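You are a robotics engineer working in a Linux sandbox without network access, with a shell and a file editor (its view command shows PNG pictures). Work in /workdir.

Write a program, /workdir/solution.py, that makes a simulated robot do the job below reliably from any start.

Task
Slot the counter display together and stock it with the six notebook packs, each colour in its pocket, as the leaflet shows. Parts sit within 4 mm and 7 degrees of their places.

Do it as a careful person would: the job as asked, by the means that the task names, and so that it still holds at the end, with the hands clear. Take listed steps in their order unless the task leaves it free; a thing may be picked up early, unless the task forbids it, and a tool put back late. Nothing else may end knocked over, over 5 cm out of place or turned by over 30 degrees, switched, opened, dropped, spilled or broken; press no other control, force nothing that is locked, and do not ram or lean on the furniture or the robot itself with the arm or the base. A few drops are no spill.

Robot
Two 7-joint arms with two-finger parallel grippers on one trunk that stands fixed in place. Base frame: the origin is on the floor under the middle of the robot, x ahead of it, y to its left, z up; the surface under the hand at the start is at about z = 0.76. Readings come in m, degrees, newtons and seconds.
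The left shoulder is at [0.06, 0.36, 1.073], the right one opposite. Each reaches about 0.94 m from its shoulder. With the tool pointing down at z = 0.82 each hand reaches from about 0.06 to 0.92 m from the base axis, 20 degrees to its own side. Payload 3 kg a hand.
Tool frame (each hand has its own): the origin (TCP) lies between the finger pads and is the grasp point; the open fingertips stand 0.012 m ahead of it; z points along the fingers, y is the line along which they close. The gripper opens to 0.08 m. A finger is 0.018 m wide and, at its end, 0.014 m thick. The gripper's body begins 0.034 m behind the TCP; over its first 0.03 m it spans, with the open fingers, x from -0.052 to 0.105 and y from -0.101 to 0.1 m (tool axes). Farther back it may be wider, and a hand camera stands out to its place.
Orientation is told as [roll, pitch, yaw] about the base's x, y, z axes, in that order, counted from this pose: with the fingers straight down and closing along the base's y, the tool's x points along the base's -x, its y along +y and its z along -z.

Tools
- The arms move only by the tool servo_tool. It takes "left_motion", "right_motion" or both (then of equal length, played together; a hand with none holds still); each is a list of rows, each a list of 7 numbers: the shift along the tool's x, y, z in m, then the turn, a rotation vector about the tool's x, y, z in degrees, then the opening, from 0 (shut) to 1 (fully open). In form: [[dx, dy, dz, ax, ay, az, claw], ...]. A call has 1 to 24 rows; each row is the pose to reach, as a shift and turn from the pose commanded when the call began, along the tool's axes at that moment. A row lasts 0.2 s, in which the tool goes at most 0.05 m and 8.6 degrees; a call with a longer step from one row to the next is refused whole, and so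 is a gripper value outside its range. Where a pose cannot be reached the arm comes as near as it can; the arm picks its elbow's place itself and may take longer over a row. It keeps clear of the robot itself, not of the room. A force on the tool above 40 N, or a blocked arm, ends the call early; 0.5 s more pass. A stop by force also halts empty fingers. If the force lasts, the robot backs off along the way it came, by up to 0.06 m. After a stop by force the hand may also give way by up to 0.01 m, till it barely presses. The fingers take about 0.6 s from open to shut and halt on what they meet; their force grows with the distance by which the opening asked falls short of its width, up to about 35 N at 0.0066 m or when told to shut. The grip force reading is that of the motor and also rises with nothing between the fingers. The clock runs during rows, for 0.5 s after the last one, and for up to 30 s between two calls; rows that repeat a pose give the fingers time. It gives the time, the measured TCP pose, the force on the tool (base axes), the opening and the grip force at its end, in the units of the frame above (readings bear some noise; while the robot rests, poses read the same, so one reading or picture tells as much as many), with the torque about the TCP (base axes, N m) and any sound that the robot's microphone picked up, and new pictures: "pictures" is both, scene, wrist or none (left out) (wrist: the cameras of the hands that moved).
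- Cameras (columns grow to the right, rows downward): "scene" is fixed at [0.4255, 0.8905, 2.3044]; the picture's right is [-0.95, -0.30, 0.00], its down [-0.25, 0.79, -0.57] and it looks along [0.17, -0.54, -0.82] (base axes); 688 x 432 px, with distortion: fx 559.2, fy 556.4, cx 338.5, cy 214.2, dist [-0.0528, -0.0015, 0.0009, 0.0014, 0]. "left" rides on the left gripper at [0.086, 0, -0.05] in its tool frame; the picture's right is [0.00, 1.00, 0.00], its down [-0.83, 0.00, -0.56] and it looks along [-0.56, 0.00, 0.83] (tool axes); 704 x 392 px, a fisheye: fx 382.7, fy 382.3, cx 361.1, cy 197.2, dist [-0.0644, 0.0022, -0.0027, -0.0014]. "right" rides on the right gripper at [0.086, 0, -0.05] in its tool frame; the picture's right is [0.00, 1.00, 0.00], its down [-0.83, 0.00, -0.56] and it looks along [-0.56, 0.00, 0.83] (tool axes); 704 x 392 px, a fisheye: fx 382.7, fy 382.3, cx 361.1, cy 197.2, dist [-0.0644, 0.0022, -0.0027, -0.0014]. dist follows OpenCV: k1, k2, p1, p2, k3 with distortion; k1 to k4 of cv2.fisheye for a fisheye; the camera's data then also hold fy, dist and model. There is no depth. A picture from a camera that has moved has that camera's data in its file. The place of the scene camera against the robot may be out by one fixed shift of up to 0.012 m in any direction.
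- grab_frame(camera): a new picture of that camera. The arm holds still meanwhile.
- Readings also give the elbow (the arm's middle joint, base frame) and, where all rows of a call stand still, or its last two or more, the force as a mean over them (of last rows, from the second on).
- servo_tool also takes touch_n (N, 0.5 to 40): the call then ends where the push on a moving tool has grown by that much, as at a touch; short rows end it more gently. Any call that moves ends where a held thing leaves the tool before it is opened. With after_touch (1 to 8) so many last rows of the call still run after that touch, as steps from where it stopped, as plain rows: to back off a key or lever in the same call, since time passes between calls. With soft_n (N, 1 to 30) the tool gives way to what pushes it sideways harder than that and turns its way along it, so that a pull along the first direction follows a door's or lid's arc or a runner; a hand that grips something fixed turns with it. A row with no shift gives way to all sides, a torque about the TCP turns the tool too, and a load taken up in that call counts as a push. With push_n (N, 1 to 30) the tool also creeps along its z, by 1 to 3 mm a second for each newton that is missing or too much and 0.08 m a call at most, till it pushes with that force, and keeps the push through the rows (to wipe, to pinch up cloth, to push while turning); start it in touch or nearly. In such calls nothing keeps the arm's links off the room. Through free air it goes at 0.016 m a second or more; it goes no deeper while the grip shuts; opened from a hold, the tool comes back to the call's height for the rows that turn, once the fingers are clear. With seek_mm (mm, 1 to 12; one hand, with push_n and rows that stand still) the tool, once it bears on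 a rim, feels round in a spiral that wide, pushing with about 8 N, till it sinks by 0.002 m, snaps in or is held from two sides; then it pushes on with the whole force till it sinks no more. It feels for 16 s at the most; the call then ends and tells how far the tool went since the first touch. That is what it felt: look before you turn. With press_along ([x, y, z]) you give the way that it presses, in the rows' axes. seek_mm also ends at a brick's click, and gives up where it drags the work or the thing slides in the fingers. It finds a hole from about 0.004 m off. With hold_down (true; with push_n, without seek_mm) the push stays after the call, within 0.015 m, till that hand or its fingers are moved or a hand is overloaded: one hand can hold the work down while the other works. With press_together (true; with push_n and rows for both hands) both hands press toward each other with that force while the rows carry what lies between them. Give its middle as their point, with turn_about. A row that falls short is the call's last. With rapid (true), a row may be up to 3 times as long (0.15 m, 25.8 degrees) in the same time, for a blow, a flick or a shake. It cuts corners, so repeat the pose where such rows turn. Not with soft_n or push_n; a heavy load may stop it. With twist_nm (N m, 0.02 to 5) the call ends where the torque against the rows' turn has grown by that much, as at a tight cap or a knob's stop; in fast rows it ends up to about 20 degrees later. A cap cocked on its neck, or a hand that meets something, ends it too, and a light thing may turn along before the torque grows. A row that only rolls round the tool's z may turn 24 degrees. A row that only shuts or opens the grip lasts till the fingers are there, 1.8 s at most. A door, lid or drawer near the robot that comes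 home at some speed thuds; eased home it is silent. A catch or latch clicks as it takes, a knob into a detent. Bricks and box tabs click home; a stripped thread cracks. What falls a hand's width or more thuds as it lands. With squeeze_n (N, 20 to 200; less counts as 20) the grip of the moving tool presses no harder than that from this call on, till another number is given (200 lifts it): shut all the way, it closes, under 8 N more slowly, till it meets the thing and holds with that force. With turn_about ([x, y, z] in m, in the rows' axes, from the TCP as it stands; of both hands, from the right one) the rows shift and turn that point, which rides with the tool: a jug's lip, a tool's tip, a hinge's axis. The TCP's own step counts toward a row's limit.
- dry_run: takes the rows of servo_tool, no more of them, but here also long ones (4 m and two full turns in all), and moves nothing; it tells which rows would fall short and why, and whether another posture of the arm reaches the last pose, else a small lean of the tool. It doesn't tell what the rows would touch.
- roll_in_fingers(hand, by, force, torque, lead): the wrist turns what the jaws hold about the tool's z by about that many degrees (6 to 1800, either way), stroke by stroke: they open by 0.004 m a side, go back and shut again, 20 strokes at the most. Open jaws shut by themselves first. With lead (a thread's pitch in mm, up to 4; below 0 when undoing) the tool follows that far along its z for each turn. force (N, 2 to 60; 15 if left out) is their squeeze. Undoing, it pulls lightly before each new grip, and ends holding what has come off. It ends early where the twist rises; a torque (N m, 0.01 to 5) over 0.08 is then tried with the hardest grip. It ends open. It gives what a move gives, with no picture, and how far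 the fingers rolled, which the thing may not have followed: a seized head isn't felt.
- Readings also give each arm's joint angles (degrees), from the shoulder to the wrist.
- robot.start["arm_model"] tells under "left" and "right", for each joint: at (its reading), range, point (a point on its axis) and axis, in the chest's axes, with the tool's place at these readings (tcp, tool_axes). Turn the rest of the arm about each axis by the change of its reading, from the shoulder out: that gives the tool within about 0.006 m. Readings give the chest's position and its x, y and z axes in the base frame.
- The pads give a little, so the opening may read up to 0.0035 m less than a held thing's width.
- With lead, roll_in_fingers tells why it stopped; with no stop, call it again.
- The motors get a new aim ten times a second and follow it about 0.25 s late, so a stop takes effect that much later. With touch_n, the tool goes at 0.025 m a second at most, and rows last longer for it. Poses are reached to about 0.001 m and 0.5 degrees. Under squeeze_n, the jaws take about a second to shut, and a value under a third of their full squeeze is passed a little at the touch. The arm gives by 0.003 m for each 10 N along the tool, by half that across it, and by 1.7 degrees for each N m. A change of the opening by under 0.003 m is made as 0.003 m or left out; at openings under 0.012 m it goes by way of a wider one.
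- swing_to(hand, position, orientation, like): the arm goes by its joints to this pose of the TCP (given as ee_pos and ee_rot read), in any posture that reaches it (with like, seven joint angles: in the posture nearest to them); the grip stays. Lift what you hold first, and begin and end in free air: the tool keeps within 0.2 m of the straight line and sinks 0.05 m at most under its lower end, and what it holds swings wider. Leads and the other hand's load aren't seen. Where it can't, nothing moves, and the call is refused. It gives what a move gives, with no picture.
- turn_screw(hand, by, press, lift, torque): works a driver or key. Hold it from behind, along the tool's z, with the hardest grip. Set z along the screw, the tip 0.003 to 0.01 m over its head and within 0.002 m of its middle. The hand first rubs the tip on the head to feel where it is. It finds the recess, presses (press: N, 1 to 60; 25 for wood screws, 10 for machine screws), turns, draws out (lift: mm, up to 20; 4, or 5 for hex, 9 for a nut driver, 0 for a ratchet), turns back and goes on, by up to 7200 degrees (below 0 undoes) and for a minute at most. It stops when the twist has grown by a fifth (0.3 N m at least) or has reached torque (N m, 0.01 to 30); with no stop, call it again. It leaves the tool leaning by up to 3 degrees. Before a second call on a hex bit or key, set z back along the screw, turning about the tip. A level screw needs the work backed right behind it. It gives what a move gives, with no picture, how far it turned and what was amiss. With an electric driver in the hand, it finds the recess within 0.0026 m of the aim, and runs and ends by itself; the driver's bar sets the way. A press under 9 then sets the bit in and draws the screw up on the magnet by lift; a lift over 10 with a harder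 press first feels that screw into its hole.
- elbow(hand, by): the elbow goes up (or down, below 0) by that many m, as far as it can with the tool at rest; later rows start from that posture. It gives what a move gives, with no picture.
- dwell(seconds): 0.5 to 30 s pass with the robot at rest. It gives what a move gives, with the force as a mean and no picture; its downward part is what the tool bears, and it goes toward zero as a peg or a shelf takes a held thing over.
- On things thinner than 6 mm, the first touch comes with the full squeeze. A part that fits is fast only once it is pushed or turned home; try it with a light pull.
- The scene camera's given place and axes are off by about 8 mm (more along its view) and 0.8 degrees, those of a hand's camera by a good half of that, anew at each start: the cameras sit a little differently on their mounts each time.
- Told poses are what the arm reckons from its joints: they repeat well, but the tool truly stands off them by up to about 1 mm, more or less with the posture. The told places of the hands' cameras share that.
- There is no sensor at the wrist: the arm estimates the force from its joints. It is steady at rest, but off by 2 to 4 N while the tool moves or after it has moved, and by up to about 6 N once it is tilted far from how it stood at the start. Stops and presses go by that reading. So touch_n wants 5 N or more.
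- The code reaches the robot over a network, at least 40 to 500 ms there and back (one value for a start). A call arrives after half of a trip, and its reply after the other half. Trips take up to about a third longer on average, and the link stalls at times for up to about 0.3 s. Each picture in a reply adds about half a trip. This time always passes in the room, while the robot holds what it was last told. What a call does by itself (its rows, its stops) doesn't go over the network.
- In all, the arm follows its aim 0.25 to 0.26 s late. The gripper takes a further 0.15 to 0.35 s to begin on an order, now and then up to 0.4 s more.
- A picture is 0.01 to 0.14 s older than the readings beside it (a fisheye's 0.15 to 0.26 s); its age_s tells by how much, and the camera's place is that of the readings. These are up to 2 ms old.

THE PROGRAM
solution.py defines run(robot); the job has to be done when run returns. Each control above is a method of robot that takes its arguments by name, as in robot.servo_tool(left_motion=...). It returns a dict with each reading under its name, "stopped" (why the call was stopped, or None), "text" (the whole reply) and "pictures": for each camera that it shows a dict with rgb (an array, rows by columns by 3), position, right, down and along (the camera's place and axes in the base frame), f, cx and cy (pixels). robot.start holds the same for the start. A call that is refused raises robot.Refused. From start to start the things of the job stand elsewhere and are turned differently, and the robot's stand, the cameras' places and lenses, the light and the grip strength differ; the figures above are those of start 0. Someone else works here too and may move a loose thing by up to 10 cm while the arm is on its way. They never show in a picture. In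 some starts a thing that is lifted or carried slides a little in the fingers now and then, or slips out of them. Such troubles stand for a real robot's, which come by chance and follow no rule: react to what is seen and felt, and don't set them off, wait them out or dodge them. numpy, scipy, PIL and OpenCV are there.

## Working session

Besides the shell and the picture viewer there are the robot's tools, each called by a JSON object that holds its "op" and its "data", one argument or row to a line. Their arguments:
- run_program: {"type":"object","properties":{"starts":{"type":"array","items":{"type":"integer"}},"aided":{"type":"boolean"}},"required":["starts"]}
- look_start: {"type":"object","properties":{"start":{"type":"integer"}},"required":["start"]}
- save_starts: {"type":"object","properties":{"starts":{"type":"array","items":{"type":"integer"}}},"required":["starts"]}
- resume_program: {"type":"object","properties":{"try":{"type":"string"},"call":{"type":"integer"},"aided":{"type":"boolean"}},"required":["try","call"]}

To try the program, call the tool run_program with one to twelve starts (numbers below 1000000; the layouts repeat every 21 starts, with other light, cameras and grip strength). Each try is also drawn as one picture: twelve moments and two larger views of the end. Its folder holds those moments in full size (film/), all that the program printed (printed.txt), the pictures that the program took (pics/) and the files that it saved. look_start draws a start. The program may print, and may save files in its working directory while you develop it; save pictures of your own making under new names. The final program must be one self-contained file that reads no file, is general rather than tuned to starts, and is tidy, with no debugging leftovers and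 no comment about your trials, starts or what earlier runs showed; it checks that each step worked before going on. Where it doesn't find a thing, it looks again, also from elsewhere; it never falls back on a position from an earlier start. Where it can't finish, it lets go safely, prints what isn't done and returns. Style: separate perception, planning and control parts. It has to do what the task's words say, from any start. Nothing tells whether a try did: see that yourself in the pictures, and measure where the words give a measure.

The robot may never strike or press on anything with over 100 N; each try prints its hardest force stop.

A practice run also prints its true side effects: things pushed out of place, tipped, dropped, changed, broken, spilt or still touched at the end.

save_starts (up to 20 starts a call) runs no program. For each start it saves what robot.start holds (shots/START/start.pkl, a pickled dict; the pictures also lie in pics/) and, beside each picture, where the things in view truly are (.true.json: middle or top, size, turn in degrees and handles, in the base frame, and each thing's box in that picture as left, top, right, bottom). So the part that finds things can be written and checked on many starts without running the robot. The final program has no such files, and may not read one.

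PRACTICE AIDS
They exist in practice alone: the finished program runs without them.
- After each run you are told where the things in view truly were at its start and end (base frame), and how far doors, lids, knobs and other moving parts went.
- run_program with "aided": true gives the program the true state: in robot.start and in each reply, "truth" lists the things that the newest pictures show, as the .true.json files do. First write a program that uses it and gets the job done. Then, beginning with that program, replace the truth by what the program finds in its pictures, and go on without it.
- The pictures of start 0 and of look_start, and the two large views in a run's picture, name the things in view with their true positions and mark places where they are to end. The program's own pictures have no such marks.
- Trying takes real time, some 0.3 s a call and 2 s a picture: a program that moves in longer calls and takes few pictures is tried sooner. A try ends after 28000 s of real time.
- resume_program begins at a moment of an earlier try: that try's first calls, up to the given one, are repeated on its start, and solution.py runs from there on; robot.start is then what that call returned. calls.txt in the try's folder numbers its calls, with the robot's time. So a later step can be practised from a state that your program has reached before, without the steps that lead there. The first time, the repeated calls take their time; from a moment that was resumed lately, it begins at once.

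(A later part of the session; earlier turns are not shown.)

View /workdir/v/a.png

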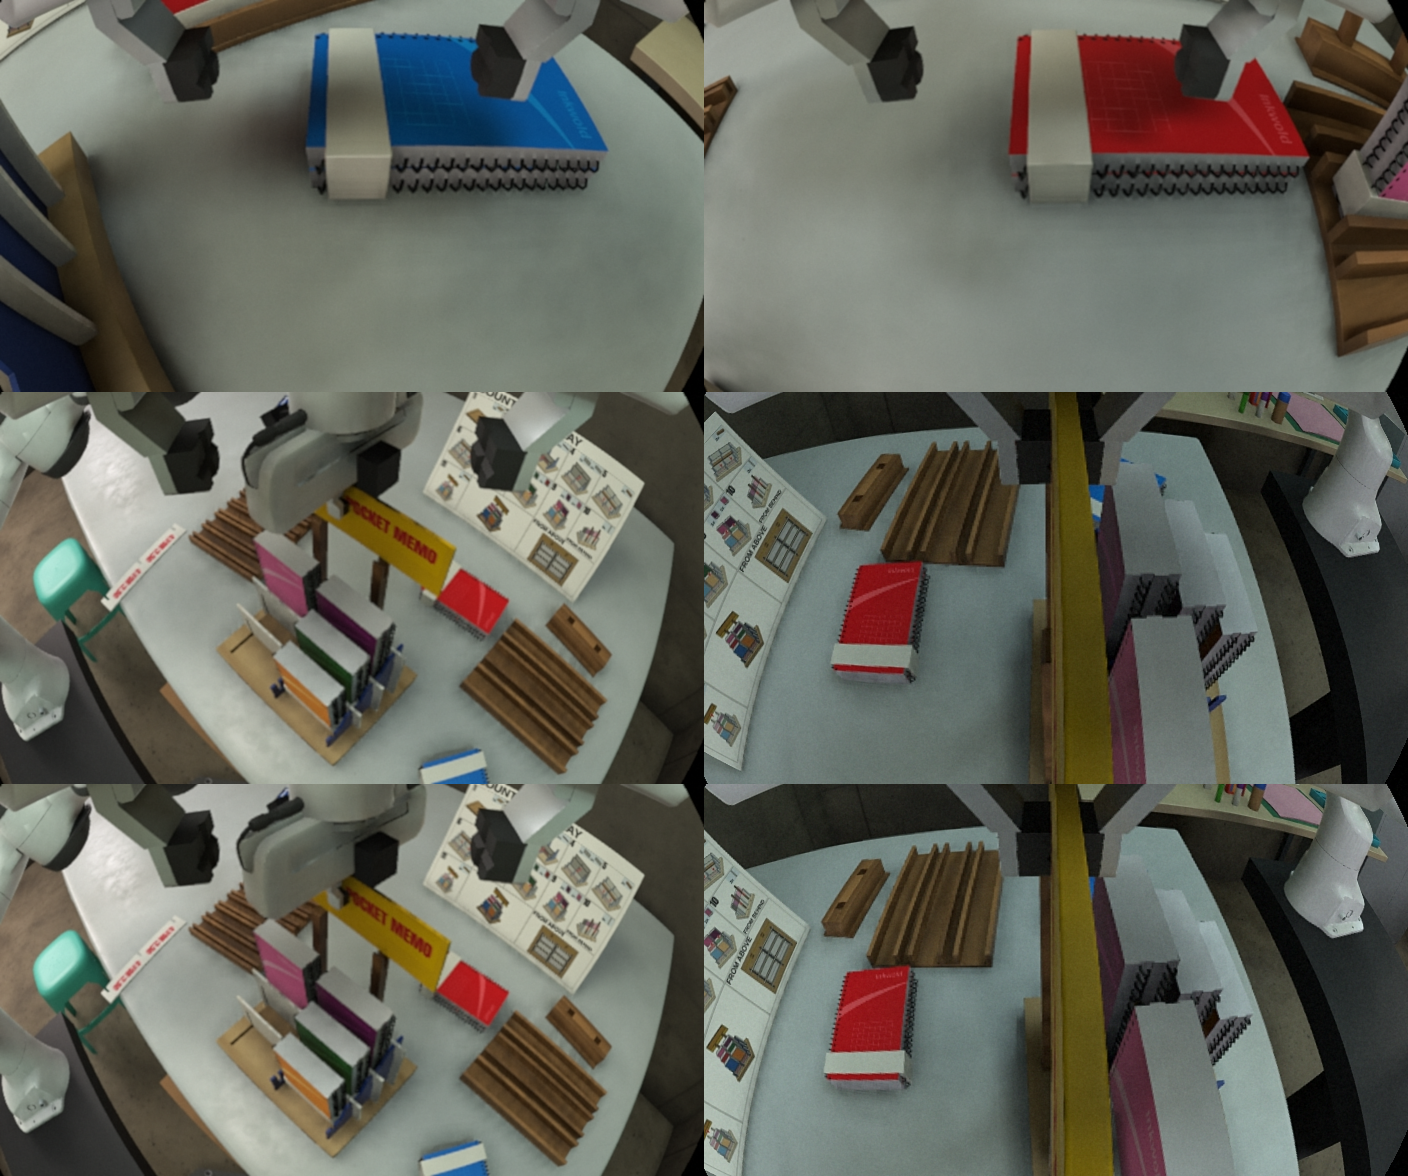

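```bash
cd /workdir && cat src/b_perception.py | sed -n 1,447p
```

```text
# ======================================================================================
# PERCEPTION
# ======================================================================================

WORK_AREA = ((0.33, 1.08), (-0.68, 0.68))

# How a thing on the table is first spotted: a colour, the heights at which it shows, its blur,
# where on the thing it is, the thing's possible turns, and how far off the spot may be.
ANY_TURN, HALF_TURN, FACING = range(0, 360, 30), range(0, 180, 30), range(-150, -29, 30)
CLUES = {
    "plinth": ("wood", [0.026], 0.045, (0, 0), ANY_TURN, 0.045),
    "board rack": ("navy", [0.09, 0.12], 0.025, (0, 0.06), FACING, 0.06),
    "pack rack": ("cover", [0.1, 0.13], 0.05, (0, 0), FACING, 0.07),
    "post stand": ("wood", [0.15, 0.18, 0.21, 0.24], 0.004, (0.04, 0), ANY_TURN, 0.025),
    "low riser": ("wood", [0.025], 0.012, (0, 0), HALF_TURN, 0.03),
    "tall riser": ("wood", [0.045], 0.012, (0, 0), HALF_TURN, 0.03),
}


def spread_out(image, blur):
    size = 2 * int(blur) + 1
    return cv2.GaussianBlur(cv2.dilate(image, np.ones((size, size))), (0, 0), blur * 0.7)


def direction_bins(normals):
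    """Which of a view's edge maps goes with each direction across an edge."""
    return np.rint(np.arctan2(normals[..., 1], normals[..., 0]) * (View.BINS / np.pi)).astype(np.int32) % View.BINS


class View:
    """One picture of a hand's fisheye camera, with that camera's place."""

    BINS = 8

    def __init__(self, picture, hand, mount, tools, openings):
        self.hand, self.rgb = hand, np.asarray(picture["rgb"])
        axes = np.array([picture["right"], picture["down"], picture["along"]], float).T
        self.told = np.eye(4)
        self.told[:3, :3] = Rotation.from_matrix(axes).as_matrix()
        self.told[:3, 3] = picture["position"]
        self.pose = self.told @ mount
        self.focus = np.array([picture["f"], picture.get("fy", picture["f"])], np.float32)
        self.centre = np.array([picture["cx"], picture["cy"]], np.float32)
        self.dist = [float(k) for k in picture["dist"][:4]]
        self.limit = np.array(self.rgb.shape[1::-1]) - 1
        self.hands = [body for h in HANDS for body in hand_bodies(tools[h], openings[h])
                      if h != hand or body.kind == "fingers"]
        self.image = np.sqrt(cv2.GaussianBlur(self.rgb.astype(np.float32), (0, 0), 0.7) + 12) * 20
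        self.maps = {}

    def project(self, points):
        return self.project_local(apply(inverse(self.pose), points))

    def project_local(self, local):
        radius = np.hypot(local[..., 0], local[..., 1]) + 1e-9
        angle = np.minimum(np.arctan2(radius, local[..., 2]), 1.4)
        a, (k1, k2, k3, k4) = angle * angle, self.dist
        scale = angle * (1 + a * (k1 + a * (k2 + a * (k3 + a * k4)))) / radius
        return local[..., :2] * scale[..., None] * self.focus + self.centre

    def shows(self, pixels, border=5):
        inside = np.all((pixels >= border) & (pixels <= self.limit - border), axis=-1)
        return inside & (np.linalg.norm(pixels - self.centre, axis=-1) < 0.97 * self.focus[0])

    def read(self, image, pixels, *layer):
        """The image's values at the nearest pixels. Maps of bytes stand for values from 0 to 1."""
        at = np.clip(pixels + 0.5, 0, self.limit).astype(np.int32)
        values = image[(*layer, at[..., 1], at[..., 0])]
        return values * np.float32(1 / 255) if image.dtype == np.uint8 else values

    def chroma(self):
        if "chroma" not in self.maps:
            smooth = cv2.GaussianBlur(self.rgb.astype(np.float32), (0, 0), 1.0) + 2
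            sample = smooth[::6, ::6].reshape(-1, 3)
            tint = np.abs(sample / sample.mean(1, keepdims=True) - 1).max(1)
            grey = sample[(tint < 0.13) & (sample[:, 1] > 70)]
            white = np.median(grey, 0) if len(grey) > 100 else np.array([175.0, 180.0, 172.0])
            red, green, blue = cv2.split(smooth / white.astype(np.float32))
            total = red + green + blue
            self.maps["chroma"] = ((red - green) / total, (blue - green) / total, total / 3)
        return self.maps["chroma"]

    def colour_map(self, colour, blur=0.0):
        """How much each pixel has that colour, from 0 to 1."""
        if (colour, blur) not in self.maps:
            if blur:
                result = cv2.GaussianBlur(self.colour_map(colour), (0, 0), blur)
            else:
                a, b, light = self.chroma()
                if colour == "cover":
                    result = np.max([self.colour_map(c) for row in POCKETS for c in row], axis=0)
                else:
                    a0, b0 = COLOURS[colour]
                    width = 0.045 + 0.2 * np.hypot(a0, b0)
                    result = 1 / (1 + (((a - a0) ** 2 + (b - b0) ** 2) / np.float32(width ** 2)) ** 3)
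                    floor = {"white": 0.3, "wood": 0.12}.get(colour, 0.04)
                    result = (255 * result * np.clip(light / floor - 0.5, 0, 1)).astype(np.uint8)
                result[[0, -1]], result[:, [0, -1]] = 0, 0
            self.maps[colour, blur] = result
        return self.maps[colour, blur]

    def edge_maps(self, blur=0.0):
        """For each direction across an edge, how much of such an edge each pixel shows."""
        if ("edges", blur) not in self.maps:
            if blur:
                result = [spread_out(layer, blur) for layer in self.edge_maps()]
            else:
                gx, gy = (cv2.Sobel(self.image, cv2.CV_32F, *d, scale=0.125) for d in ((1, 0), (0, 1)))
                xx, xy, yy = (cv2.GaussianBlur((p * q).sum(2), (0, 0), 0.7)
                              for p, q in ((gx, gx), (gx, gy), (gy, gy)))
                result = []
                for angle in np.arange(self.BINS) * 2 * np.pi / self.BINS:
                    across = (xx - yy) * np.float32(np.cos(angle)) + xy * np.float32(2 * np.sin(angle))
                    across = np.sqrt(np.maximum(across - 0.4 * (xx + yy), 0))
                    result.append((255 * across / (across + 5)).astype(np.uint8))
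            result = np.array(result)
            result[:, [0, -1]], result[:, :, [0, -1]] = 0, 0
            self.maps["edges", blur] = result
        return self.maps["edges", blur]


def free_share(eye, points, body, margin):
    """How much of the way from the eye to each point is free of the body, grown by the margin."""
    to_local = inverse(body.pose)
    start = apply(to_local, eye)
    ray = apply(to_local, points) - start
    ray = 1 / np.where(np.abs(ray) < 1e-9, 1e-9, ray)

    def entry(lows, highs, rays):
        one, two = (lows - margin - start) * rays[:, None], (highs + margin - start) * rays[:, None]
        enter, leave = np.minimum(one, two).max(2), np.maximum(one, two).min(2)
        return np.where((enter < leave) & (enter < 1) & (leave > 0), enter, 1).min(1)

    lows, highs = body.shape.lows, body.shape.highs
    shares = entry(lows.min(0)[None], highs.max(0)[None], ray)
    crossing = shares < 1
    if len(lows) > 1 and crossing.any():
        shares[crossing] = entry(lows, highs, ray[crossing])
    return shares


def hidden(eye, points, body, margin):
    return free_share(eye, points, body, margin) < 1


def in_sight(view, points, others, own=None):
    keep = view.shows(view.project(points))
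    for body in [*view.hands, *others]:
        if keep.any():
            margin = -0.0003 if body is own else 0.002 if body in view.hands else 0.0007
            keep[keep] = ~hidden(view.pose[:3, 3], points[keep], body, margin)
    return keep


class Outline:
    """The points on a body's edges that a view should show."""

    def __init__(self, view, body, scene, most=400):
        self.view, self.body = view, body
        edges = body.shape.edges
        eye = apply(inverse(body.pose), view.pose[:3, 3])
        facing = np.einsum("nkj,nj->nk", edges[:, (2, 4)], eye - edges[:, 0]) > 0
        edges, facing = edges[facing.any(1)], facing[facing.any(1)]
        keep = in_sight(view, apply(body.pose, edges[:, 0]), {*scene, body}, body)
        edges, facing = edges[keep], facing[keep]
        pixels, along, *across = (view.project(apply(body.pose, edges[:, 0] + offset)) for offset in
                                  (0, edges[:, 1] * 1e-3, edges[:, 3] * 0.1, edges[:, 5] * 0.1))
        normals = unit(along - pixels)[:, ::-1] * (1, -1)
        breadth = np.stack([((p - pixels) * normals).sum(1) * 10 for p in across], 1)
        rim = ~facing.all(1)
        inward = np.where(facing[:, 0], breadth[:, 0], breadth[:, 1])
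        normals[inward > 0] *= -1
        keep = (rim | (np.abs(breadth).min(1) > 3.5)) & (np.linalg.norm(along - pixels, axis=1) > 0.25)
        keep = np.flatnonzero(keep)
        if len(keep) > most:
            keep = keep[np.linspace(0, len(keep) - 1, most).astype(int)]
        self.local, self.directions = edges[keep, 0], edges[keep, 1]
        self.normals, self.rim = normals[keep], rim[keep]

    def __len__(self):
        return len(self.local)

    @property
    def points(self):
        return apply(self.body.pose, self.local)

    def match(self, reach):
        """Looks across the edge for it: the pixels found, and how clear each is."""
        view, normals = self.view, self.normals
        pixels = view.project(self.points)
        offsets = np.arange(-reach - 1, reach + 1.01, 0.5)
        line = pixels[:, None] + offsets[:, None] * normals[:, None]
        profile = 0
        for side in (-1.5, 0, 1.5):
            at = (line + side * normals[:, None, ::-1] * (1, -1)).astype(np.float32)
            profile = profile + cv2.remap(view.image, at[..., 0], at[..., 1], cv2.INTER_CUBIC,
                                          borderMode=cv2.BORDER_REPLICATE) / 3
        slope = np.linalg.norm(profile[:, 2:] - profile[:, :-2], axis=2)
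        before, at, after = slope[:, :-2], slope[:, 1:-1], slope[:, 2:]
        offsets, line = offsets[2:-2], line[:, 2:-2]
        merit = np.where((at >= before) & (at > after), at / (at + 10), 0)
        merit = merit * np.exp(-(offsets / reach) ** 2)
        if self.body.colour != "white":
            colour, out = view.colour_map(self.body.colour), 2 * normals[:, None]
            contrast = view.read(colour, line - out) - view.read(colour, line + out)
            merit = merit * np.where(self.rim[:, None], 1 + 0.8 * contrast, 1)
        pick = np.arange(len(self)), merit.argmax(1)
        bend = np.minimum(before[pick] - 2 * at[pick] + after[pick], -1e-6)
        offset = offsets[pick[1]] + np.clip(0.25 * (before[pick] - after[pick]) / bend, -0.5, 0.5)
        clear = np.where(merit[pick] > 0, np.clip((at[pick] - 2.5) / 7, 0, 1), 0)
        return pixels + offset[:, None] * normals, clear

    def edginess(self, pixels, blur=0.0):
        """How much of an edge that runs the expected way the picture shows at those pixels."""
        return self.view.read(self.view.edge_maps(blur), pixels, direction_bins(self.normals))

    def borne_out(self):
        found, _ = self.match(2.5)
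        miss = np.linalg.norm(found - self.view.project(self.points), axis=1)
        return (miss < 1.3) & (self.edginess(found) > 0.25)


def outlines(views, bodies, scene, most=400):
    found = (Outline(view, body, scene, most) for view in views for body in bodies)
    return [outline for outline in found if len(outline)]


def support(views, bodies, scene):
    """The share of the expected edge points that the pictures bear out."""
    good = total = 0
    for outline in outlines(views, bodies, scene):
        good, total = good + outline.borne_out().sum(), total + len(outline)
    return good / (total + 5)


def search(views, bodies, scene, frame, spans, budget=4000, finest=1.5):
    """Moves the bodies as one, within +-spans along and about the frame's axes, to where
    edges and colours fit best. Returns the score of that fit."""
    lines = outlines(views, bodies, scene, max(30, 240 // len(bodies)))
    if sum(map(len, lines)) < 10:
        return 0.0
    spans, to_frame = np.asarray(spans, float), inverse(frame)
    axes = np.flatnonzero(spans)

    def pixels_of(line, steps):
        to_camera = (inverse(line.view.pose) @ frame @ step_pose(steps) @ to_frame).astype(np.float32)
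        local = line.points.astype(np.float32) @ to_camera[:, :3, :3].transpose(0, 2, 1)
        return line.view.project_local(local + to_camera[:, None, :3, 3])

    def score(steps, grain):
        total, blur = np.zeros(len(steps)), grain / 2 if grain > 2 else 0.0
        for line in lines:
            view, pixels = line.view, pixels_of(line, steps)
            total += line.edginess(pixels, blur).sum(1)
            if line.body.colour != "white" or line.body.kind == "pack":
                name = "cover" if line.body.kind == "pack" else line.body.colour
                colour, out = view.colour_map(name, blur), max(2, 0.7 * grain) * line.normals[line.rim]
                inside = view.read(colour, pixels[:, line.rim] - out)
                outside = view.read(colour, pixels[:, line.rim] + out)
                total += (inside - 0.7 * outside).sum(1) * (0.3 if name == "cover" else 0.8)
        return total / (sum(map(len, lines)) + 15)

    probe = np.vstack([np.zeros(6), np.diag(spans * 0.01)[axes]])
    moved = np.concatenate([((p[1:] - p[0]) * line.normals).sum(2) for line in lines
                            for p in [pixels_of(line, probe)]], axis=1)
    range_px = np.percentile(np.abs(moved), 85, axis=1) * 100
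    grain = finest
    while np.prod(2 * np.ceil(range_px / grain) + 1) > budget:
        grain *= 2
    counts = np.maximum(np.ceil(range_px / grain), 1).astype(int)
    stride = spans[axes] / counts

    def grid(ranges):
        steps = np.zeros((int(np.prod([len(r) for r in ranges])), 6))
        steps[:, axes] = np.array(list(itertools.product(*ranges))) * stride
        return steps

    steps = grid([range(-n, n + 1) for n in counts])
    while True:
        scores = score(steps, grain)
        best = np.argsort(-scores)[:24]
        if grain <= finest:
            break
        grain, stride = grain / 2, stride / 2
        steps = (steps[best, None] + grid([(-1, 0, 1)] * len(axes))).reshape(-1, 6)
        steps = np.unique(steps.round(7), axis=0)
    move_bodies(bodies, frame @ step_pose(steps[best[0]]) @ to_frame)
    return float(scores[best[0]])


class Freedom:
    """Six unknowns of a fit: bodies move together in a frame, or views each in their own.
    The spread says how far along and about each axis they are expected to move."""

    def __init__(self, members, spread, frame=None):
        self.members, self.frame, self.moved = list(members), frame, np.zeros(6)
        self.spread = np.maximum(np.asarray(spread, float), [1e-6] * 3 + [1e-4] * 3)

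    def slopes(self, line, points, gradient):
        """How the points' distances across their edges change with the six unknowns."""
        if line.body in self.members:
            frame, sign = self.frame, 1
        elif line.view in self.members:
            frame, sign = line.view.pose, -1
        else:
            return np.zeros((len(points), 6))
        turning = np.cross(points - frame[:3, 3], gradient) * np.pi / 180
        return sign * np.hstack([gradient @ frame[:3, :3], turning @ frame[:3, :3]])

    def move(self, step):
        self.moved += step
        if self.frame is None:
            for view in self.members:
                view.pose = view.pose @ step_pose(step)
        else:
            move_bodies(self.members, self.frame @ step_pose(step) @ inverse(self.frame))
            self.frame = rigid(self.frame @ step_pose(step))


def refine(views, bodies, scene, freedoms, reaches=(4, 2.5, 2)):
    """Robust least squares on the distances between expected and seen edges.
    Returns the spread that is left in each freedom's unknowns."""
    spread = np.concatenate([freedom.spread for freedom in freedoms])
    normal = np.eye(len(spread))
    for reach in reaches:
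        lines = outlines(views, bodies, scene)
        matches = [line.match(reach) for line in lines]
        for _ in range(3):
            normal = np.eye(len(spread))
            pull = -np.concatenate([freedom.moved for freedom in freedoms]) / spread
            for line, (found, clear) in zip(lines, matches):
                points = line.points
                pixels = line.view.project(points + np.vstack([np.zeros(3), np.eye(3) * 1e-5])[:, None])
                gradient = ((pixels[1:] - pixels[0]) * line.normals).sum(2).T * 1e5
                miss = ((found - pixels[0]) * line.normals).sum(1)
                slopes = np.hstack([f.slopes(line, points, gradient) for f in freedoms]) * spread
                weight = clear / (1 + (miss / (0.3 * reach)) ** 2)
                normal += slopes.T @ (slopes * weight[:, None])
                pull += slopes.T @ (weight * miss)
            step = np.linalg.solve(normal, pull) * spread
            for freedom, part in zip(freedoms, step.reshape(-1, 6)):
                freedom.move(part)
    return (np.sqrt(np.diag(np.linalg.inv(normal))) * spread).reshape(-1, 6)


def fit_near(views, part, beside, scene, frame, spans, freedoms):
    """Refines a part, with the bodies beside it, from where it should be and from the best place
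    within the spans. The second has to fit clearly better. Returns the support of the chosen fit."""
    movable = [part, *beside, *views]
    start, fits = [thing.pose for thing in movable], []
    for searching in (False, True):
        for thing, place in zip(movable, start):
            thing.pose = place
        if searching:
            search(views, [part], scene, frame, spans, budget=2500)
        refine(views, [part, *beside], scene, freedoms())
        fits.append((support(views, [part], scene) + 0.06 * (not searching), [thing.pose for thing in movable]))
    fit, places = max(fits, key=lambda result: result[0])
    for thing, place in zip(movable, places):
        thing.pose = place
    return fit


def on_table(bodies, shift=0.02, turn=10.0):
    """The freedom of bodies that stand on the table with the first of them."""
    return Freedom(bodies, [shift, shift, 0, 0, 0, turn], pose(bodies[0].middle))


def unsteady(views, shift=0.0005, turn=0.1):
    """The freedoms of cameras that truly stand a little off their told places."""
    return [Freedom([view], [shift] * 3 + [turn] * 3) for view in views]


def colour_peaks(views, colour, heights, blur, scene, most):
    """Places on the table over which the views show that colour at those heights."""
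    cell = 0.005
    x, y = np.meshgrid(np.arange(*WORK_AREA[0], cell), np.arange(*WORK_AREA[1], cell), indexing="ij")
    total, count = np.zeros(x.size), np.zeros(x.size)
    for view, height in itertools.product(views, heights):
        points = np.stack([x.ravel(), y.ravel(), np.full(x.size, TABLE_Z + height)], -1)
        seen = in_sight(view, points, [])
        shown = seen * view.read(view.colour_map(colour), view.project(points))
        lit = np.flatnonzero(shown > 0.1)
        beyond = view.pose[:3, 3] + 1.5 * unit(points[lit] - view.pose[:3, 3])
        for body in scene:
            explained = lit[hidden(view.pose[:3, 3], beyond, body, 0.004)]
            seen[explained], shown[explained] = False, 0
        total, count = total + shown, count + seen
    level = total / np.maximum(count, 0.5 + len(heights) / 2)
    level = cv2.GaussianBlur(level.reshape(x.shape), (0, 0), blur / cell)
    peaks = []
    while len(peaks) < most and level.max() > 0.12:
        at = np.unravel_index(level.argmax(), level.shape)
        peaks.append(np.array([x[at], y[at], TABLE_Z]))
        level[np.hypot(x - x[at], y - y[at]) < 0.02 + 2 * blur] = 0
    return peaks


def hunt(views, bodies, scene, starts, shift, turn):
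    """Tries the first body, with the others on it, near each start pose and leaves it at the best."""
    def search_from(start, spans, **options):
        place_bodies(bodies, start)
        return search(views, bodies, [*scene, *bodies], start, spans, **options), bodies[0].pose

    found = [search_from(start, [shift, shift, 0, 0, 0, turn], budget=600, finest=5.0) for start in starts]
    found.sort(key=lambda result: -result[0])
    found = [search_from(start, [0.01, 0.01, 0, 0, 0, 5], budget=600) for _, start in found[:5]]
    if not found:
        return 0.0
    score, best = max(found, key=lambda result: result[0])
    place_bodies(bodies, best)
    refine(views, bodies, [*scene, *bodies], [on_table(bodies), *unsteady(views, 0.001, 0.2)])
    return score


def find(views, bodies, scene):
    """Looks for a thing that stands on the table, with what it holds, by its colour and then by
    its edges. Tells how well it fits."""
    colour, heights, blur, offset, yaws, shift = CLUES[bodies[0].kind]
    peaks = colour_peaks(views, colour, heights, blur, scene, 3)
    starts = [pose(peak, yaw) @ pose(-np.array([*offset, 0])) for peak in peaks for yaw in yaws]
    return hunt(views, bodies, scene, starts, shift, 15)


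def find_loose(views, kinds, scene):
    """The best fitting loose thing of one of these kinds that is not yet part of the scene."""
    found = [(find(views, [body], scene), body) for body in (Body(kind, np.eye(4)) for kind in sorted(kinds))]
    found = [(score, body) for score, body in found if support(views, [body], scene) > 0.55]
    return max(found, key=lambda result: result[0])[1] if found else None


def pack_colours(views, packs, scene):
    """The colour of each pack's front cover; each colour is given once."""
    names = [name for row in POCKETS for name in row]
    cover = np.array([[x, -0.0152, z] for x in np.linspace(-0.03, 0.035, 9) for z in np.linspace(0.05, 0.138, 12)])
    misfit = np.ones((len(packs), len(names)))
    for row, pack in enumerate(packs):
        points, tints = apply(pack.pose, cover), []
        for view in views:
            pixels = view.project(points[in_sight(view, points, scene, pack)])
            tints.extend(np.transpose([view.read(channel, pixels) for channel in view.chroma()[:2]]))
        if tints:
            misfit[row] = np.linalg.norm(np.median(tints, 0) - [COLOURS[name] for name in names], axis=1)
    _, columns = linear_sum_assignment(misfit ** 2)
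    return [names[column] for column in columns]
```

```bash
cd /workdir && for r in runs/027_start* runs/028_start*; do echo $r; grep -A200 "===== fit post" $r/log.txt | grep -E "part post|===== fit header|inserted|Trouble" | sed 's/  */ /g' | grep -B1 -A12 inserted | grep -v "part post True ([-0-9.]* [-0-9.]* -\?0.00 |" | cut -c1-110 | head -9; done
```

```text
runs/027_start15
[ 695 1232.0] inserted, height 2.5 drop 0.0
[ 700 1236.8] part post True (-1.41 0.21 -0.39 | -0.02 0.21 -0.15) sup 0.81
[ 756 1319.5] inserted, height 1.5 drop 0.0
[ 761 1324.3] part post True (-0.13 0.10 -0.01 | -0.08 -0.19 0.09) sup 0.90
[ 761 1324.3] ===== fit header
[ 794 1375.9] inserted, height 3.0 drop 0.0
runs/027_start16
[ 827 1390.0] Trouble: the post does not go in
[ 846 1411.9] inserted, height -0.6 drop 0.0
[ 851 1416.8] part post True (-0.83 0.18 0.57 | 0.04 0.19 0.28) sup 0.81
[ 931 1532.3] Trouble: the post does not go in
[ 996 1612.9] inserted, height 0.2 drop 0.0
[1001 1618.3] part post True (-1.28 -0.19 0.66 | -0.03 0.33 0.01) sup 0.74
[1001 1618.3] ===== fit header
[1029 1662.4] inserted, height 1.7 drop 0.0
runs/027_start18
[ 802 1432.3] inserted, height 0.1 drop 0.0
[ 807 1437.2] part post True (-0.59 0.28 -0.10 | 0.13 -0.41 0.11) sup 0.87
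[ 833 1486.4] inserted, height 1.7 drop 0.0
[ 838 1491.4] part post True (0.13 0.14 0.58 | 0.03 0.12 -0.11) sup 0.80
[ 838 1491.4] ===== fit header
[ 863 1540.7] inserted, height 3.7 drop 0.0
runs/027_start19
[ 732 1322.7] inserted, height -0.3 drop 0.0
[ 737 1328.0] part post True (0.08 0.46 0.07 | -0.04 0.32 0.37) sup 0.92
[ 759 1367.1] inserted, height 2.1 drop 0.0
[ 764 1372.0] part post True (-0.11 -0.02 0.02 | -0.07 0.04 0.21) sup 0.79
[ 764 1372.0] ===== fit header
[ 793 1421.3] inserted, height 3.9 drop 0.0
runs/027_start20
[1090 1793.1] inserted, height -0.1 drop 0.0
[1095 1798.0] part post True (0.33 0.10 1.04 | 0.03 0.25 0.09) sup 0.75
[1135 1859.1] inserted, height -0.1 drop 0.0
[1140 1864.1] part post True (0.81 0.17 0.08 | -0.02 0.19 0.09) sup 0.85
[1140 1864.1] ===== fit header
[1163 1906.0] inserted, height 2.8 drop 0.0
runs/027_start22
[ 792 1324.9] inserted, height -0.0 drop 0.0
[ 797 1330.0] part post True (-0.92 0.07 0.12 | 0.02 0.13 -0.06) sup 0.80
[ 845 1405.0] inserted, height -0.3 drop 0.0
[ 850 1409.7] part post True (0.28 -0.03 -0.08 | -0.08 -0.04 0.02) sup 0.81
[ 850 1409.7] ===== fit header
[ 883 1459.3] inserted, height 2.4 drop 0.0
runs/027_start28
[ 732 1226.3] inserted, height 1.7 drop 0.0
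[ 737 1231.2] part post True (-0.44 0.02 -0.70 | -0.07 -0.08 0.14) sup 0.75
[ 759 1270.3] inserted, height 2.3 drop 0.0
[ 764 1275.2] part post True (-0.32 0.03 -0.03 | 0.01 -0.13 0.06) sup 0.83
[ 764 1275.2] ===== fit header
[ 793 1322.2] inserted, height 1.4 drop 0.0
runs/027_start33
[1082 2121.4] Trouble: the post does not go in
[1103 2149.6] inserted, height -0.0 drop 0.0
[1108 2154.9] part post True (-1.02 -2.13 1.31 | 0.22 0.21 -0.19) sup 0.77
[1108 2154.9] Trouble: the post cannot be gripped where it is
[1112 2161.5] Trouble: the post cannot be gripped where it is
[1115 2165.5] Trouble: the post cannot be gripped where it is
[1115 2165.5] Trouble: the post cannot be gripped where it is
[1118 2174.7] ===== fit header
[1141 2217.5] inserted, height 2.7 drop 0.0
runs/028_start21
[1103 2225.9] inserted, height 0.1 drop 0.0
[1108 2230.6] part post True (0.29 -0.12 -0.41 | -0.04 -0.12 -0.08) sup 0.79
[1141 2288.4] inserted, height 0.3 drop 0.0
[1146 2292.9] part post True (-0.08 0.08 -0.41 | 0.04 -0.02 -0.45) sup 0.78
[1146 2292.9] ===== fit header
[1167 2333.5] inserted, height -0.8 drop 0.0
runs/028_start23
runs/028_start24
[ 906 1585.3] inserted, height 0.4 drop 0.0
[ 911 1590.3] part post True (-0.27 0.14 -0.09 | 0.02 -0.04 0.22) sup 0.84
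[ 911 1590.3] Trouble: there is no room for the tall riser
[ 915 1625.2] Trouble: there is no room for the tall riser
[ 918 1659.5] Trouble: there is no room for the tall riser
[ 918 1659.5] Trouble: there is no room for the tall riser
[ 918 1659.5] Trouble: there is no room for the tall riser
[ 921 1697.5] ===== fit header
[ 951 1745.4] inserted, height 0.7 drop 0.0
runs/028_start25
[ 998 1764.3] inserted, height 0.6 drop 0.0
[1003 1769.3] part post True (-0.29 -0.93 -0.09 | -0.21 0.34 0.26) sup 0.88
[1045 1843.9] inserted, height 0.6 drop 0.0
[1050 1848.6] part post True (-0.55 -0.18 0.04 | -0.07 0.50 -0.19) sup 0.85
[1050 1848.6] ===== fit header
[1075 1897.2] inserted, height 1.4 drop 0.0
runs/028_start26
[ 913 1855.8] inserted, height 1.3 drop 0.0
[ 918 1861.5] part post True (0.22 -0.50 0.01 | -0.03 0.52 0.00) sup 0.88
[ 944 1913.3] inserted, height 0.7 drop 0.0
[ 949 1918.4] part post True (-0.05 -0.82 -0.31 | -0.07 0.19 -0.13) sup 0.71
[ 949 1918.4] ===== fit header
[ 983 1989.4] inserted, height 1.6 drop 0.0
runs/028_start27
runs/028_start29
[ 748 1420.2] inserted, height 0.1 drop 0.0
[ 753 1425.9] part post True (3.39 -0.25 0.16 | -0.13 -0.63 -0.04) sup 0.42
[ 795 1499.8] inserted, height -0.4 drop 0.0
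[ 800 1505.1] part post True (-0.30 -0.07 -0.20 | 0.05 0.03 -0.03) sup 0.71
[ 800 1505.1] ===== fit header
[ 824 1557.6] inserted, height 1.2 drop 0.0
[ 830 1562.7] Trouble: the header does not sit in its place
[ 844 1593.0] ===== fit header
[ 847 1606.3] Trouble: the left hand was stopped in row 4 (left hand): the arm was blocked (forearm on somethi
runs/028_start30
[ 894 1721.3] inserted, height 0.6 drop 0.0
[ 897 1725.7] Trouble: the right hand fell short of its goal
[ 934 1805.1] inserted, height 0.4 drop 0.0
[ 939 1810.4] part post True (3.55 -0.01 0.08 | -0.04 -0.72 -0.21) sup 0.68
[ 939 1810.4] ===== fit header
[1027 1960.4] Trouble: the header does not go in
[1027 1960.4] ===== fit header
[1050 1990.8] inserted, height 2.6 drop 0.0
```

```bash
cd /workdir && cat src/d_control.py; sed -n 150,251p src/bb_search.py; grep -n "laid_flat" src/*.py
```

```text
# ======================================================================================
# CONTROL
# ======================================================================================

GIVE = 0.0004                                   # of an arm, for each newton
PLAIN_POSTURE = [30, -30, 0, 140, 0, 65, 30]


class Trouble(Exception):
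    """A step did not go as planned."""


class FellShort(Trouble):
    """A hand came only near to its goal."""


class Arms:
    """Moves the arms through poses of the base frame, and keeps their latest readings."""

    ROWS = 22

    def __init__(self, robot):
        self.robot, self.state = robot, robot.start
        self.aim = {hand: self.tool(hand) for hand in HANDS}
        self.claw = {hand: min(1.0, self.opening(hand) / FULL_OPENING) for hand in HANDS}
        self.gripping = set()

    def call(self, control, **arguments):
        try:
            return getattr(self.robot, control)(**arguments)
        except self.robot.Refused as refusal:
            raise Trouble(f"the robot refused: {refusal}") from refusal

    def tool(self, hand):
        roll, pitch, yaw = self.state[f"{hand}_ee_rot"]
        return pose(self.state[f"{hand}_ee_pos"], yaw, pitch, roll) @ DOWN

    def opening(self, hand):
        return self.state[f"{hand}_gripper_width"]

    def force(self, hand):
        return np.array(self.state[f"{hand}_contact_force"])

    def holds(self, hand):
        """Whether something keeps the fingers wider apart than they were told."""
        return self.opening(hand) > self.claw[hand] * FULL_OPENING + 0.0018

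    def picture(self, hand):
        return self.call("grab_frame", camera=hand)["pictures"][hand]

    def play(self, pieces, **options):
        motions = {f"{hand}_motion": [[*pose_step(inverse(self.aim[hand]) @ tool).tolist(), self.claw[hand]]
                                      for tool in piece] for hand, piece in pieces.items()}
        self.state = self.call("servo_tool", **motions, **options)
        for hand, piece in pieces.items():
            self.aim[hand] = self.tool(hand) if self.state["stopped"] else piece[-1]

    def follow(self, paths, **options):
        """Takes each hand through its poses, one row each. Returns why it stopped early, if so."""
        for first in range(0, max(map(len, paths.values())), self.ROWS):
            self.play({hand: path[first:first + self.ROWS] for hand, path in paths.items()}, **options)
            for hand in self.gripping:
                if not self.holds(hand):
                    raise Trouble(f"the {hand} hand has lost what it held")
            if self.state["stopped"]:
                return self.state["stopped"]
        return None

    def travel(self, hand, path):
        """A move through free air."""
        stopped = self.follow({hand: path})
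        distance, angle = gap_between(self.tool(hand), path[-1])
        if not stopped and (distance > 0.002 or angle > 1):
            self.aim[hand] = self.tool(hand)
            stopped = self.follow({hand: leg(hand, self.aim[hand], path[-1]) + path[-1:]})
            distance, angle = gap_between(self.tool(hand), path[-1])
        if stopped:
            raise Trouble(f"the {hand} hand was {stopped}")
        if distance > 0.008 or angle > 3:
            self.aim[hand] = self.tool(hand)
            raise FellShort(f"the {hand} hand fell short of its goal")
        self.aim[hand] = blend(self.aim[hand], self.tool(hand), 0.3)

    def straight(self, hand, goal, step=0.03):
        self.travel(hand, leg(hand, self.aim[hand], goal, step))

    def wound_up(self, hand):
        """Whether the elbow has wandered off to one side."""
        return not -80 < self.state[f"{hand}_joint angles"][2] < 25

    def unwind(self, hand, tool):
        """Takes up the plain posture for this pose; the hand may swing wide meanwhile."""
        turn = Rotation.from_matrix((tool @ DOWN)[:3, :3]).as_euler("xyz", degrees=True)
        self.state = self.call("swing_to", hand=hand, position=tool[:3, 3].tolist(), orientation=turn.tolist(),
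                               like=PLAIN_POSTURE)
        self.aim[hand] = self.tool(hand) if self.state["stopped"] else tool

    def settle(self, hand, goal, point, tolerance=0.0003):
        """Goes to the pose, then trims it till a point of the tool's frame reads as in place."""
        self.straight(hand, goal, 0.015)
        for _ in range(3):
            miss = apply(goal, point) - apply(self.tool(hand), point)
            if np.linalg.norm(miss) < tolerance:
                break
            self.follow({hand: [pose(0.8 * miss) @ self.aim[hand]] * 2})

    def probe(self, hand, shifts, newtons=8.0):
        """Moves through shifts from the present aim till the tool touches. Tells whether it did."""
        return self.follow({hand: [pose(shift) @ self.aim[hand] for shift in shifts]}, touch_n=newtons) is not None

    def wiggle(self, hand, frame, width):
        """Presses down lightly while the tool sways along and about the axes of a level frame."""
        phases = np.linspace(0, 2 * np.pi, self.ROWS + 1)[1:]
        sways = [pose((0.5 * width * np.sin(3 * phase), width * np.sin(2 * phase), 0), 200 * width * np.sin(3 * phase))
                 for phase in phases]
        self.follow({hand: [frame @ sway @ inverse(frame) @ self.aim[hand] for sway in sways]},
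                    push_n=7, press_along=(-self.aim[hand][2, :3]).tolist())
        self.aim[hand] = raised(self.tool(hand), -GIVE * max(0, self.force(hand)[2]))

    def draw(self, hand, shifts, newtons):
        """Presses down on what the hand touches while it makes these shifts."""
        path = [pose(shift) @ self.aim[hand] for shift in shifts]
        self.follow({hand: path[:1] * 2 + path}, push_n=newtons, press_along=(-self.aim[hand][2, :3]).tolist())
        self.aim[hand] = self.tool(hand)

    def carry_between(self, motions):
        """Both hands press toward each other while they make these motions."""
        self.follow({hand: [motion @ self.aim[hand] for motion in motions] for hand in HANDS},
                    push_n=12, press_together=True)
        self.aim = {hand: self.tool(hand) for hand in HANDS}

    def set_opening(self, hand, width, squeeze=200):
        claw = float(np.clip(width / FULL_OPENING, 0, 1))
        if claw != self.claw[hand]:
            self.claw[hand] = claw
            self.play({hand: [self.aim[hand]] * 2}, squeeze_n=squeeze)


def poses_along(shape, line):
    """The poses in which one of the shape's long edges runs along the line, clear of the table."""
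    frame, length = line_frame(line)
    own = np.array(sorted(shape.lines, key=lambda ends: -np.linalg.norm(ends[1] - ends[0])))
    corners, poses = np.c_[shape.corners, np.ones(len(shape.corners))], [np.zeros((0, 4, 4))]
    for edge, own_length in map(line_frame, distinct_lines(own, 8)):
        if own_length > max(length - 0.03, 0.04):
            radius = np.linalg.norm(apply(inverse(edge), shape.corners)[:, 1:], axis=1).max()
            slack = abs(own_length - length) / 2 + 0.004
            slides, rolls = np.meshgrid(np.linspace(-slack, slack, int(slack / 0.004) + 2),
                                        np.linspace(0, 360, int(radius / 0.0013) + 4, endpoint=False))
            steps = step_pose(np.c_[slides.ravel(), np.zeros((slides.size, 2)), rolls.ravel(), np.zeros((slides.size, 2))])
            poses += [frame @ steps @ pose(yaw=yaw) @ inverse(edge) for yaw in (0, 180)]
    poses = np.concatenate(poses)
    return poses[(poses[:, 2] @ corners.T).min(1) > TABLE_Z - 0.006]


def distinct_poses(shape, poses, scores, most):
    """The best poses, leaving out those that are close to a better one."""
    poses, chosen = poses[np.argsort(-scores)], []
    corners = np.c_[shape.corners, np.ones(len(shape.corners))].T
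    while len(poses) and len(chosen) < most:
        chosen.append(poses[0])
        poses = poses[np.abs((poses - poses[0]) @ corners).max((1, 2)) > 0.008]
    return chosen


def likely_poses(sketches, shape, near, most):
    """The poses of the shape that the sketches bear out best."""
    def scores(poses, points):
        edges = shape.edges[np.linspace(0, len(shape.edges) - 1, points).astype(int)]
        return np.concatenate([sum(sketch.score(edges, poses[i:i + 2000]) for sketch in sketches)
                               for i in range(0, len(poses), 2000)])

    def polish(place):
        middle, sway = pose(shape.middle), np.r_[[0.003] * 3, np.degrees(0.006 / np.hypot(*shape.size[[[1, 2, 0], [2, 0, 1]]]))]
        for scale in (1.5, 1, 0.7, 0.4):
            steps = np.vstack([np.zeros(6), scale * sway * random.normal(size=(100, 6)) * (random.random((100, 6)) < 0.5)])
            poses = place @ middle @ step_pose(steps) @ inverse(middle)
            place = poses[scores(poses, 90).argmax()]
        return place

    random, found = np.random.default_rng(0), []
    for line in edges_in_space(sketches, near, 16):
        poses = poses_along(shape, line)
        if len(poses):
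            best = poses[np.argsort(-scores(poses, 28))[:150]]
            found += distinct_poses(shape, best, scores(best, 120), 2)
    for count in (12, most):
        if found:
            poses = np.array([place @ turn for place in found for turn in half_turns(shape)])
            found = [polish(place) for place in distinct_poses(shape, poses, scores(poses, 150), 2 * count)]
            found = distinct_poses(shape, np.array(found), scores(np.array(found), 200), count)
    return found


def colours_of(part):
    if part.kind == "pack":
        return "white", part.name.split()[0]
    return (part.colour, "red") if part.kind in PRINTED else (part.colour,)


def print_shown(views, part, scene):
    """How much redder the part is where its front bears red words than on the rest of its faces."""
    levels = []
    for view in views:
        front = apply(inverse(part.pose), view.pose[:3, 3])[1] < 0
        face = [[x, (-1 if front else 1) * 0.0021, z * part.shape.size[2]]
                for x in np.linspace(-0.1, 0.1, 40) for z in np.linspace(0.4, 0.65, 6)]
        points = apply(part.pose, face)
        seen = in_sight(view, points, scene, part)
        words = front & (np.array(face)[seen, 0] > PRINTED[part.kind])
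        levels.extend(np.where(words, 1, -1) * view.read(view.colour_map("red"), view.project(points[seen])))
    return np.sum(levels) / (len(levels) + 20)


def right_way_round(views, part, scene, last):
    """Of the poses in which the part has the same outline, the one that its print and its last
    pose speak for. A riser has no top or front of its own."""
    place, merits = part.pose, []
    options = [place @ turn for turn in same_outline(part.shape)]
    for part.pose in options:
        along = 2 if part.kind == "post" else 0
        merit = part.pose[:3, along] @ last[:3, along] + (4 if "riser" in part.kind else 0.1) * part.pose[2, 2]
        merits.append(merit + (30 * print_shown(views, part, scene) if part.kind in PRINTED else 0))
    return options[int(np.argmax(merits))]


def find_fallen(views, part, scene, near):
    """Looks for a part in any pose, near that point or in one of its homes. Tells whether it was found."""
    sketches, fits, last = [Sketch(view, scene, colours_of(part)) for view in views], [], part.pose
    middle = pose(part.shape.middle)
    for part.pose in [*part.homes, *likely_poses(sketches, part.shape, near, 8)]:
        refine(views, [part], scene, [Freedom([part], [0.004] * 3 + [4] * 3, part.pose @ middle)], (5, 3, 2))
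        drawn = sum(sketch.score(part.shape.edges, part.pose[None])[0] for sketch in sketches) / len(views)
        room, fit = room_for(part, part.pose, [*scene, TABLE])[0], support(views, [part], scene)
        fits.append((fit + drawn - 50 * max(0, abs(room) - 0.0025), part.pose))
    merit, part.pose = max(fits, key=lambda result: result[0], default=(0, last))
    part.pose = right_way_round(views, part, scene, last) if merit >= FALLEN_FIT else last
    return merit >= FALLEN_FIT
src/a_model.py:377:def laid_flat(body):
src/bc_table.py:107:        flat, scene, before = laid_flat(group[0]), [*self.scene(), *held], [body.pose for body in group]
```

```bash
cd /workdir && cat dev/hooks.py | cut -c1-220
```

```text
class _Done(BaseException): pass
def _rel(tb, p): return _fmt(inverse(tb.display[0].pose) @ p.pose)
_wrap(Table, 'read', None, lambda s, c, r, views: (_log('read ->', r, *[f"\n      {g[0].kind} {_fmt(g[0].pose)} sup {support(views, g, s.scene()):.2f}" for g in s.groups], [p.name for p in s.racks[1][1:]]), _save('read',
_wrap(Table, 'calibrate', None, lambda s, c, r, views, groups: (_log('mounts', *[_d(np.eye(4), s.mounts[h]) for h in HANDS], 'plinth', _fmt(s.display[0].pose)), len(groups) == 1 and _save('calib', views, groups[0], s.sce
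_wrap(Table, 'confirm', lambda s, v, g, *a, **k: g[0].pose, lambda s, c, r, views, g, *a, **k: ((not r or gap_between(c, g[0].pose)[0] > 0.001) and _log('  confirm', g[0].kind, r, _d(c, g[0].pose), 'sup %.2f' % support(v
_wrap(Table, 'find_again', lambda s, v, g: g[0].pose, lambda s, c, r, views, g: (_log('  find_again', g[0].kind, r, _d(c, g[0].pose)), _save('again ' + g[0].kind, views, g, s.scene(), True)))
_wrap(Table, 'find_lost', lambda s, v, p, near: _dump(_S['job'], 'lost'), lambda s, c, r, views, p, near: (_log('  FOUND' if r else '  NOT FOUND', p.name, len(views), _fmt(p.pose), 'rel', _rel(s, p), 'sup %.2f' % support
_wrap(Table, 'measure_part', lambda s, v, p, *a, **k: p.pose, lambda s, c, r, views, p, *a, **k: (_log('  part', p.name, r, _d(c, p.pose), 'sup %.2f' % support(views, [p], s.scene())), _save('part ' + p.name, views, [p],
_wrap(Table, 'measure_held', lambda s, v, p, *a, **k: (p.pose, s.display[0].pose), lambda s, c, r, views, p, *a, **k: (_log('  held', r, 'moved', _d(c[0], p.pose), 'disp', _d(c[1], s.display[0].pose), 'rel', _rel(s, p), 
_wrap(Table, 'measure_offered', lambda s, v, p, *a, **k: p.pose, lambda s, c, r, views, p, *a, **k: (_log('  offered', r, 'moved', _d(c, p.pose), 'sup', *['%.2f' % support([v], [p], [*s.scene(), p]) for v in views]), _sa
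def _stage(name):
    def before(s, *a, **k):
        tag = name + (' ' + a[0].name if a else '')
        _S['stage'] = _S.get('stage', 0) + 1; _S['job'] = s
        _dump(s, tag); _log('=====', tag)
        if _S['stage'] > _CFG.get('stages', 99): raise _Done()
    _wrap(Job, name, before)
    f = getattr(Job, name)
    def g(s, *a, **k):
        _S['job'] = s
        if _CFG.get('skip') and name != _CFG['skip']: return
        _CFG['skip'] = None
        return f(s, *a, **k)
    setattr(Job, name, g)
for _n in ('survey', 'bring_plinth', 'calibrate', 'fit'): _stage(_n)
_wrap(Handling, 'close_on', None, lambda s, c, r, g: _log(' close_on', g.part.name, g.hand, _fmt(g.grip @ DOWN), 'tool', _fmt(g.part.pose @ g.grip @ DOWN), r, 'w', s.arms.opening(g.hand)))
_wrap(Handling, 'lower', None, lambda s, c, r, h, d, *a: _log('  lower %.1f left %.1f' % (d * 1e3, r * 1e3)))
_wrap(Handling, 'drag', lambda s, g, h, t, n: _log(' drag', g.kind, h, len(t), _fmt(t[0] @ DOWN), _fmt(t[-1] @ DOWN)), lambda s, c, r, g, *a: _log(' dragged to', _fmt(g.pose)))
_wrap(Job, 'carry_plinth', lambda s, p: _log(' carry', _fmt(p[1][0]), _fmt(p[1][-1])), lambda s, c, r, *a: _log(' carried to', _fmt(s.table.display[0].pose)))
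_wrap(Job, 'true_up', lambda s, st: _log(' TRUEUP', _rel(s.table, st.part)), lambda s, c, r, st: _log(' trued', _rel(s.table, st.part)))
_wrap(Table, 'measure_posts', None, lambda s, c, r, v: _log('  posts', *[_rel(s, p) for p in r]))
_fs = fit_shifted
def fit_shifted(views, body, others):
    b = body.pose; _fs(views, body, others)
    if body.pose is not b: _log('  SHIFTED', body.kind, _d(b, body.pose))
_wrap(Job, 'slide_rack', lambda s, r, g: _log(' slide', r[0].kind, _d(r[0].pose, g)))
_wrap(Handling, 'nudge', lambda s, r, k: _log(' nudge', r.kind, _fmt(r.pose)))
_wrap(Handling, 'hand_over', lambda s, h, g: _log(' HANDOVER from', h))
_wrap(Handling, 'put_down', lambda s, h, p: _log(' put_down', s.held[h].part.name, _fmt(p)))
_travel = Arms.travel
def _trav(s, hand, path, *a, **k):
    start = s.aim[hand]; q = s.state[hand + '_joint angles']
    try: return _travel(s, hand, path, *a, **k)
    except Trouble as e:
        w = Wrist(hand, path[-1])
        if 'lost what' not in str(e): _log('TRAVEL FAIL', hand, _fmt(start @ DOWN), '->', _fmt(path[-1] @ DOWN), 'at', _fmt(s.tool(hand) @ DOWN), 'q', q, '->', s.state[hand + '_joint angles'], 'wrist %.3f tw %.0f bend %.
        raise
Arms.travel = _trav
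_wrap(Job, 'insert', None, lambda s, c, r, h, place: _log(' inserted, height %.1f drop %.1f' % (s.height_over(h, place) * 1e3, r * 1e3)))
_wrap(Arms, 'unwind', lambda s, h, t: (s.state[h + '_joint angles'], _S['t']), lambda s, c, r, h, t: _log('  unwind', h, c[0], '->', s.state[h + '_joint angles'], '%.1fs' % (_S['t'] - c[1])))
_ti = Trouble.__init__
def _tinit(s, *a): _ti(s, *a); _log('  Trouble:', *a)
Trouble.__init__ = _tinit
_wrap(Job, 'recover', lambda s, *a: _log('RECOVER'))
def _lose(s, part):
    if part not in s.lost:
        _log('SLIP/LOST', part.name, _fmt(part.pose)); _S['robot'].grab_frame(camera='scene')
_wrap(Table, 'lose', _lose)
_wrap(Handling, 'lift_out', lambda s, h: _log(' lift', s.held[h].part.name, h))
if _CFG.get('goon'):
    _persist = Job.persist
    def _pers(s, action, *a):
        try: return _persist(s, action, *a)
        except Trouble as e:
            if not a: raise
            _log('GAVE UP on', a[0].name, e); _S['robot'].grab_frame(camera='scene')
            s.finish(); s.steps.remove(a[0]); s.table.lost = []
    Job.persist = _pers
if 'attempts' in _CFG: ATTEMPTS = _CFG['attempts']
```

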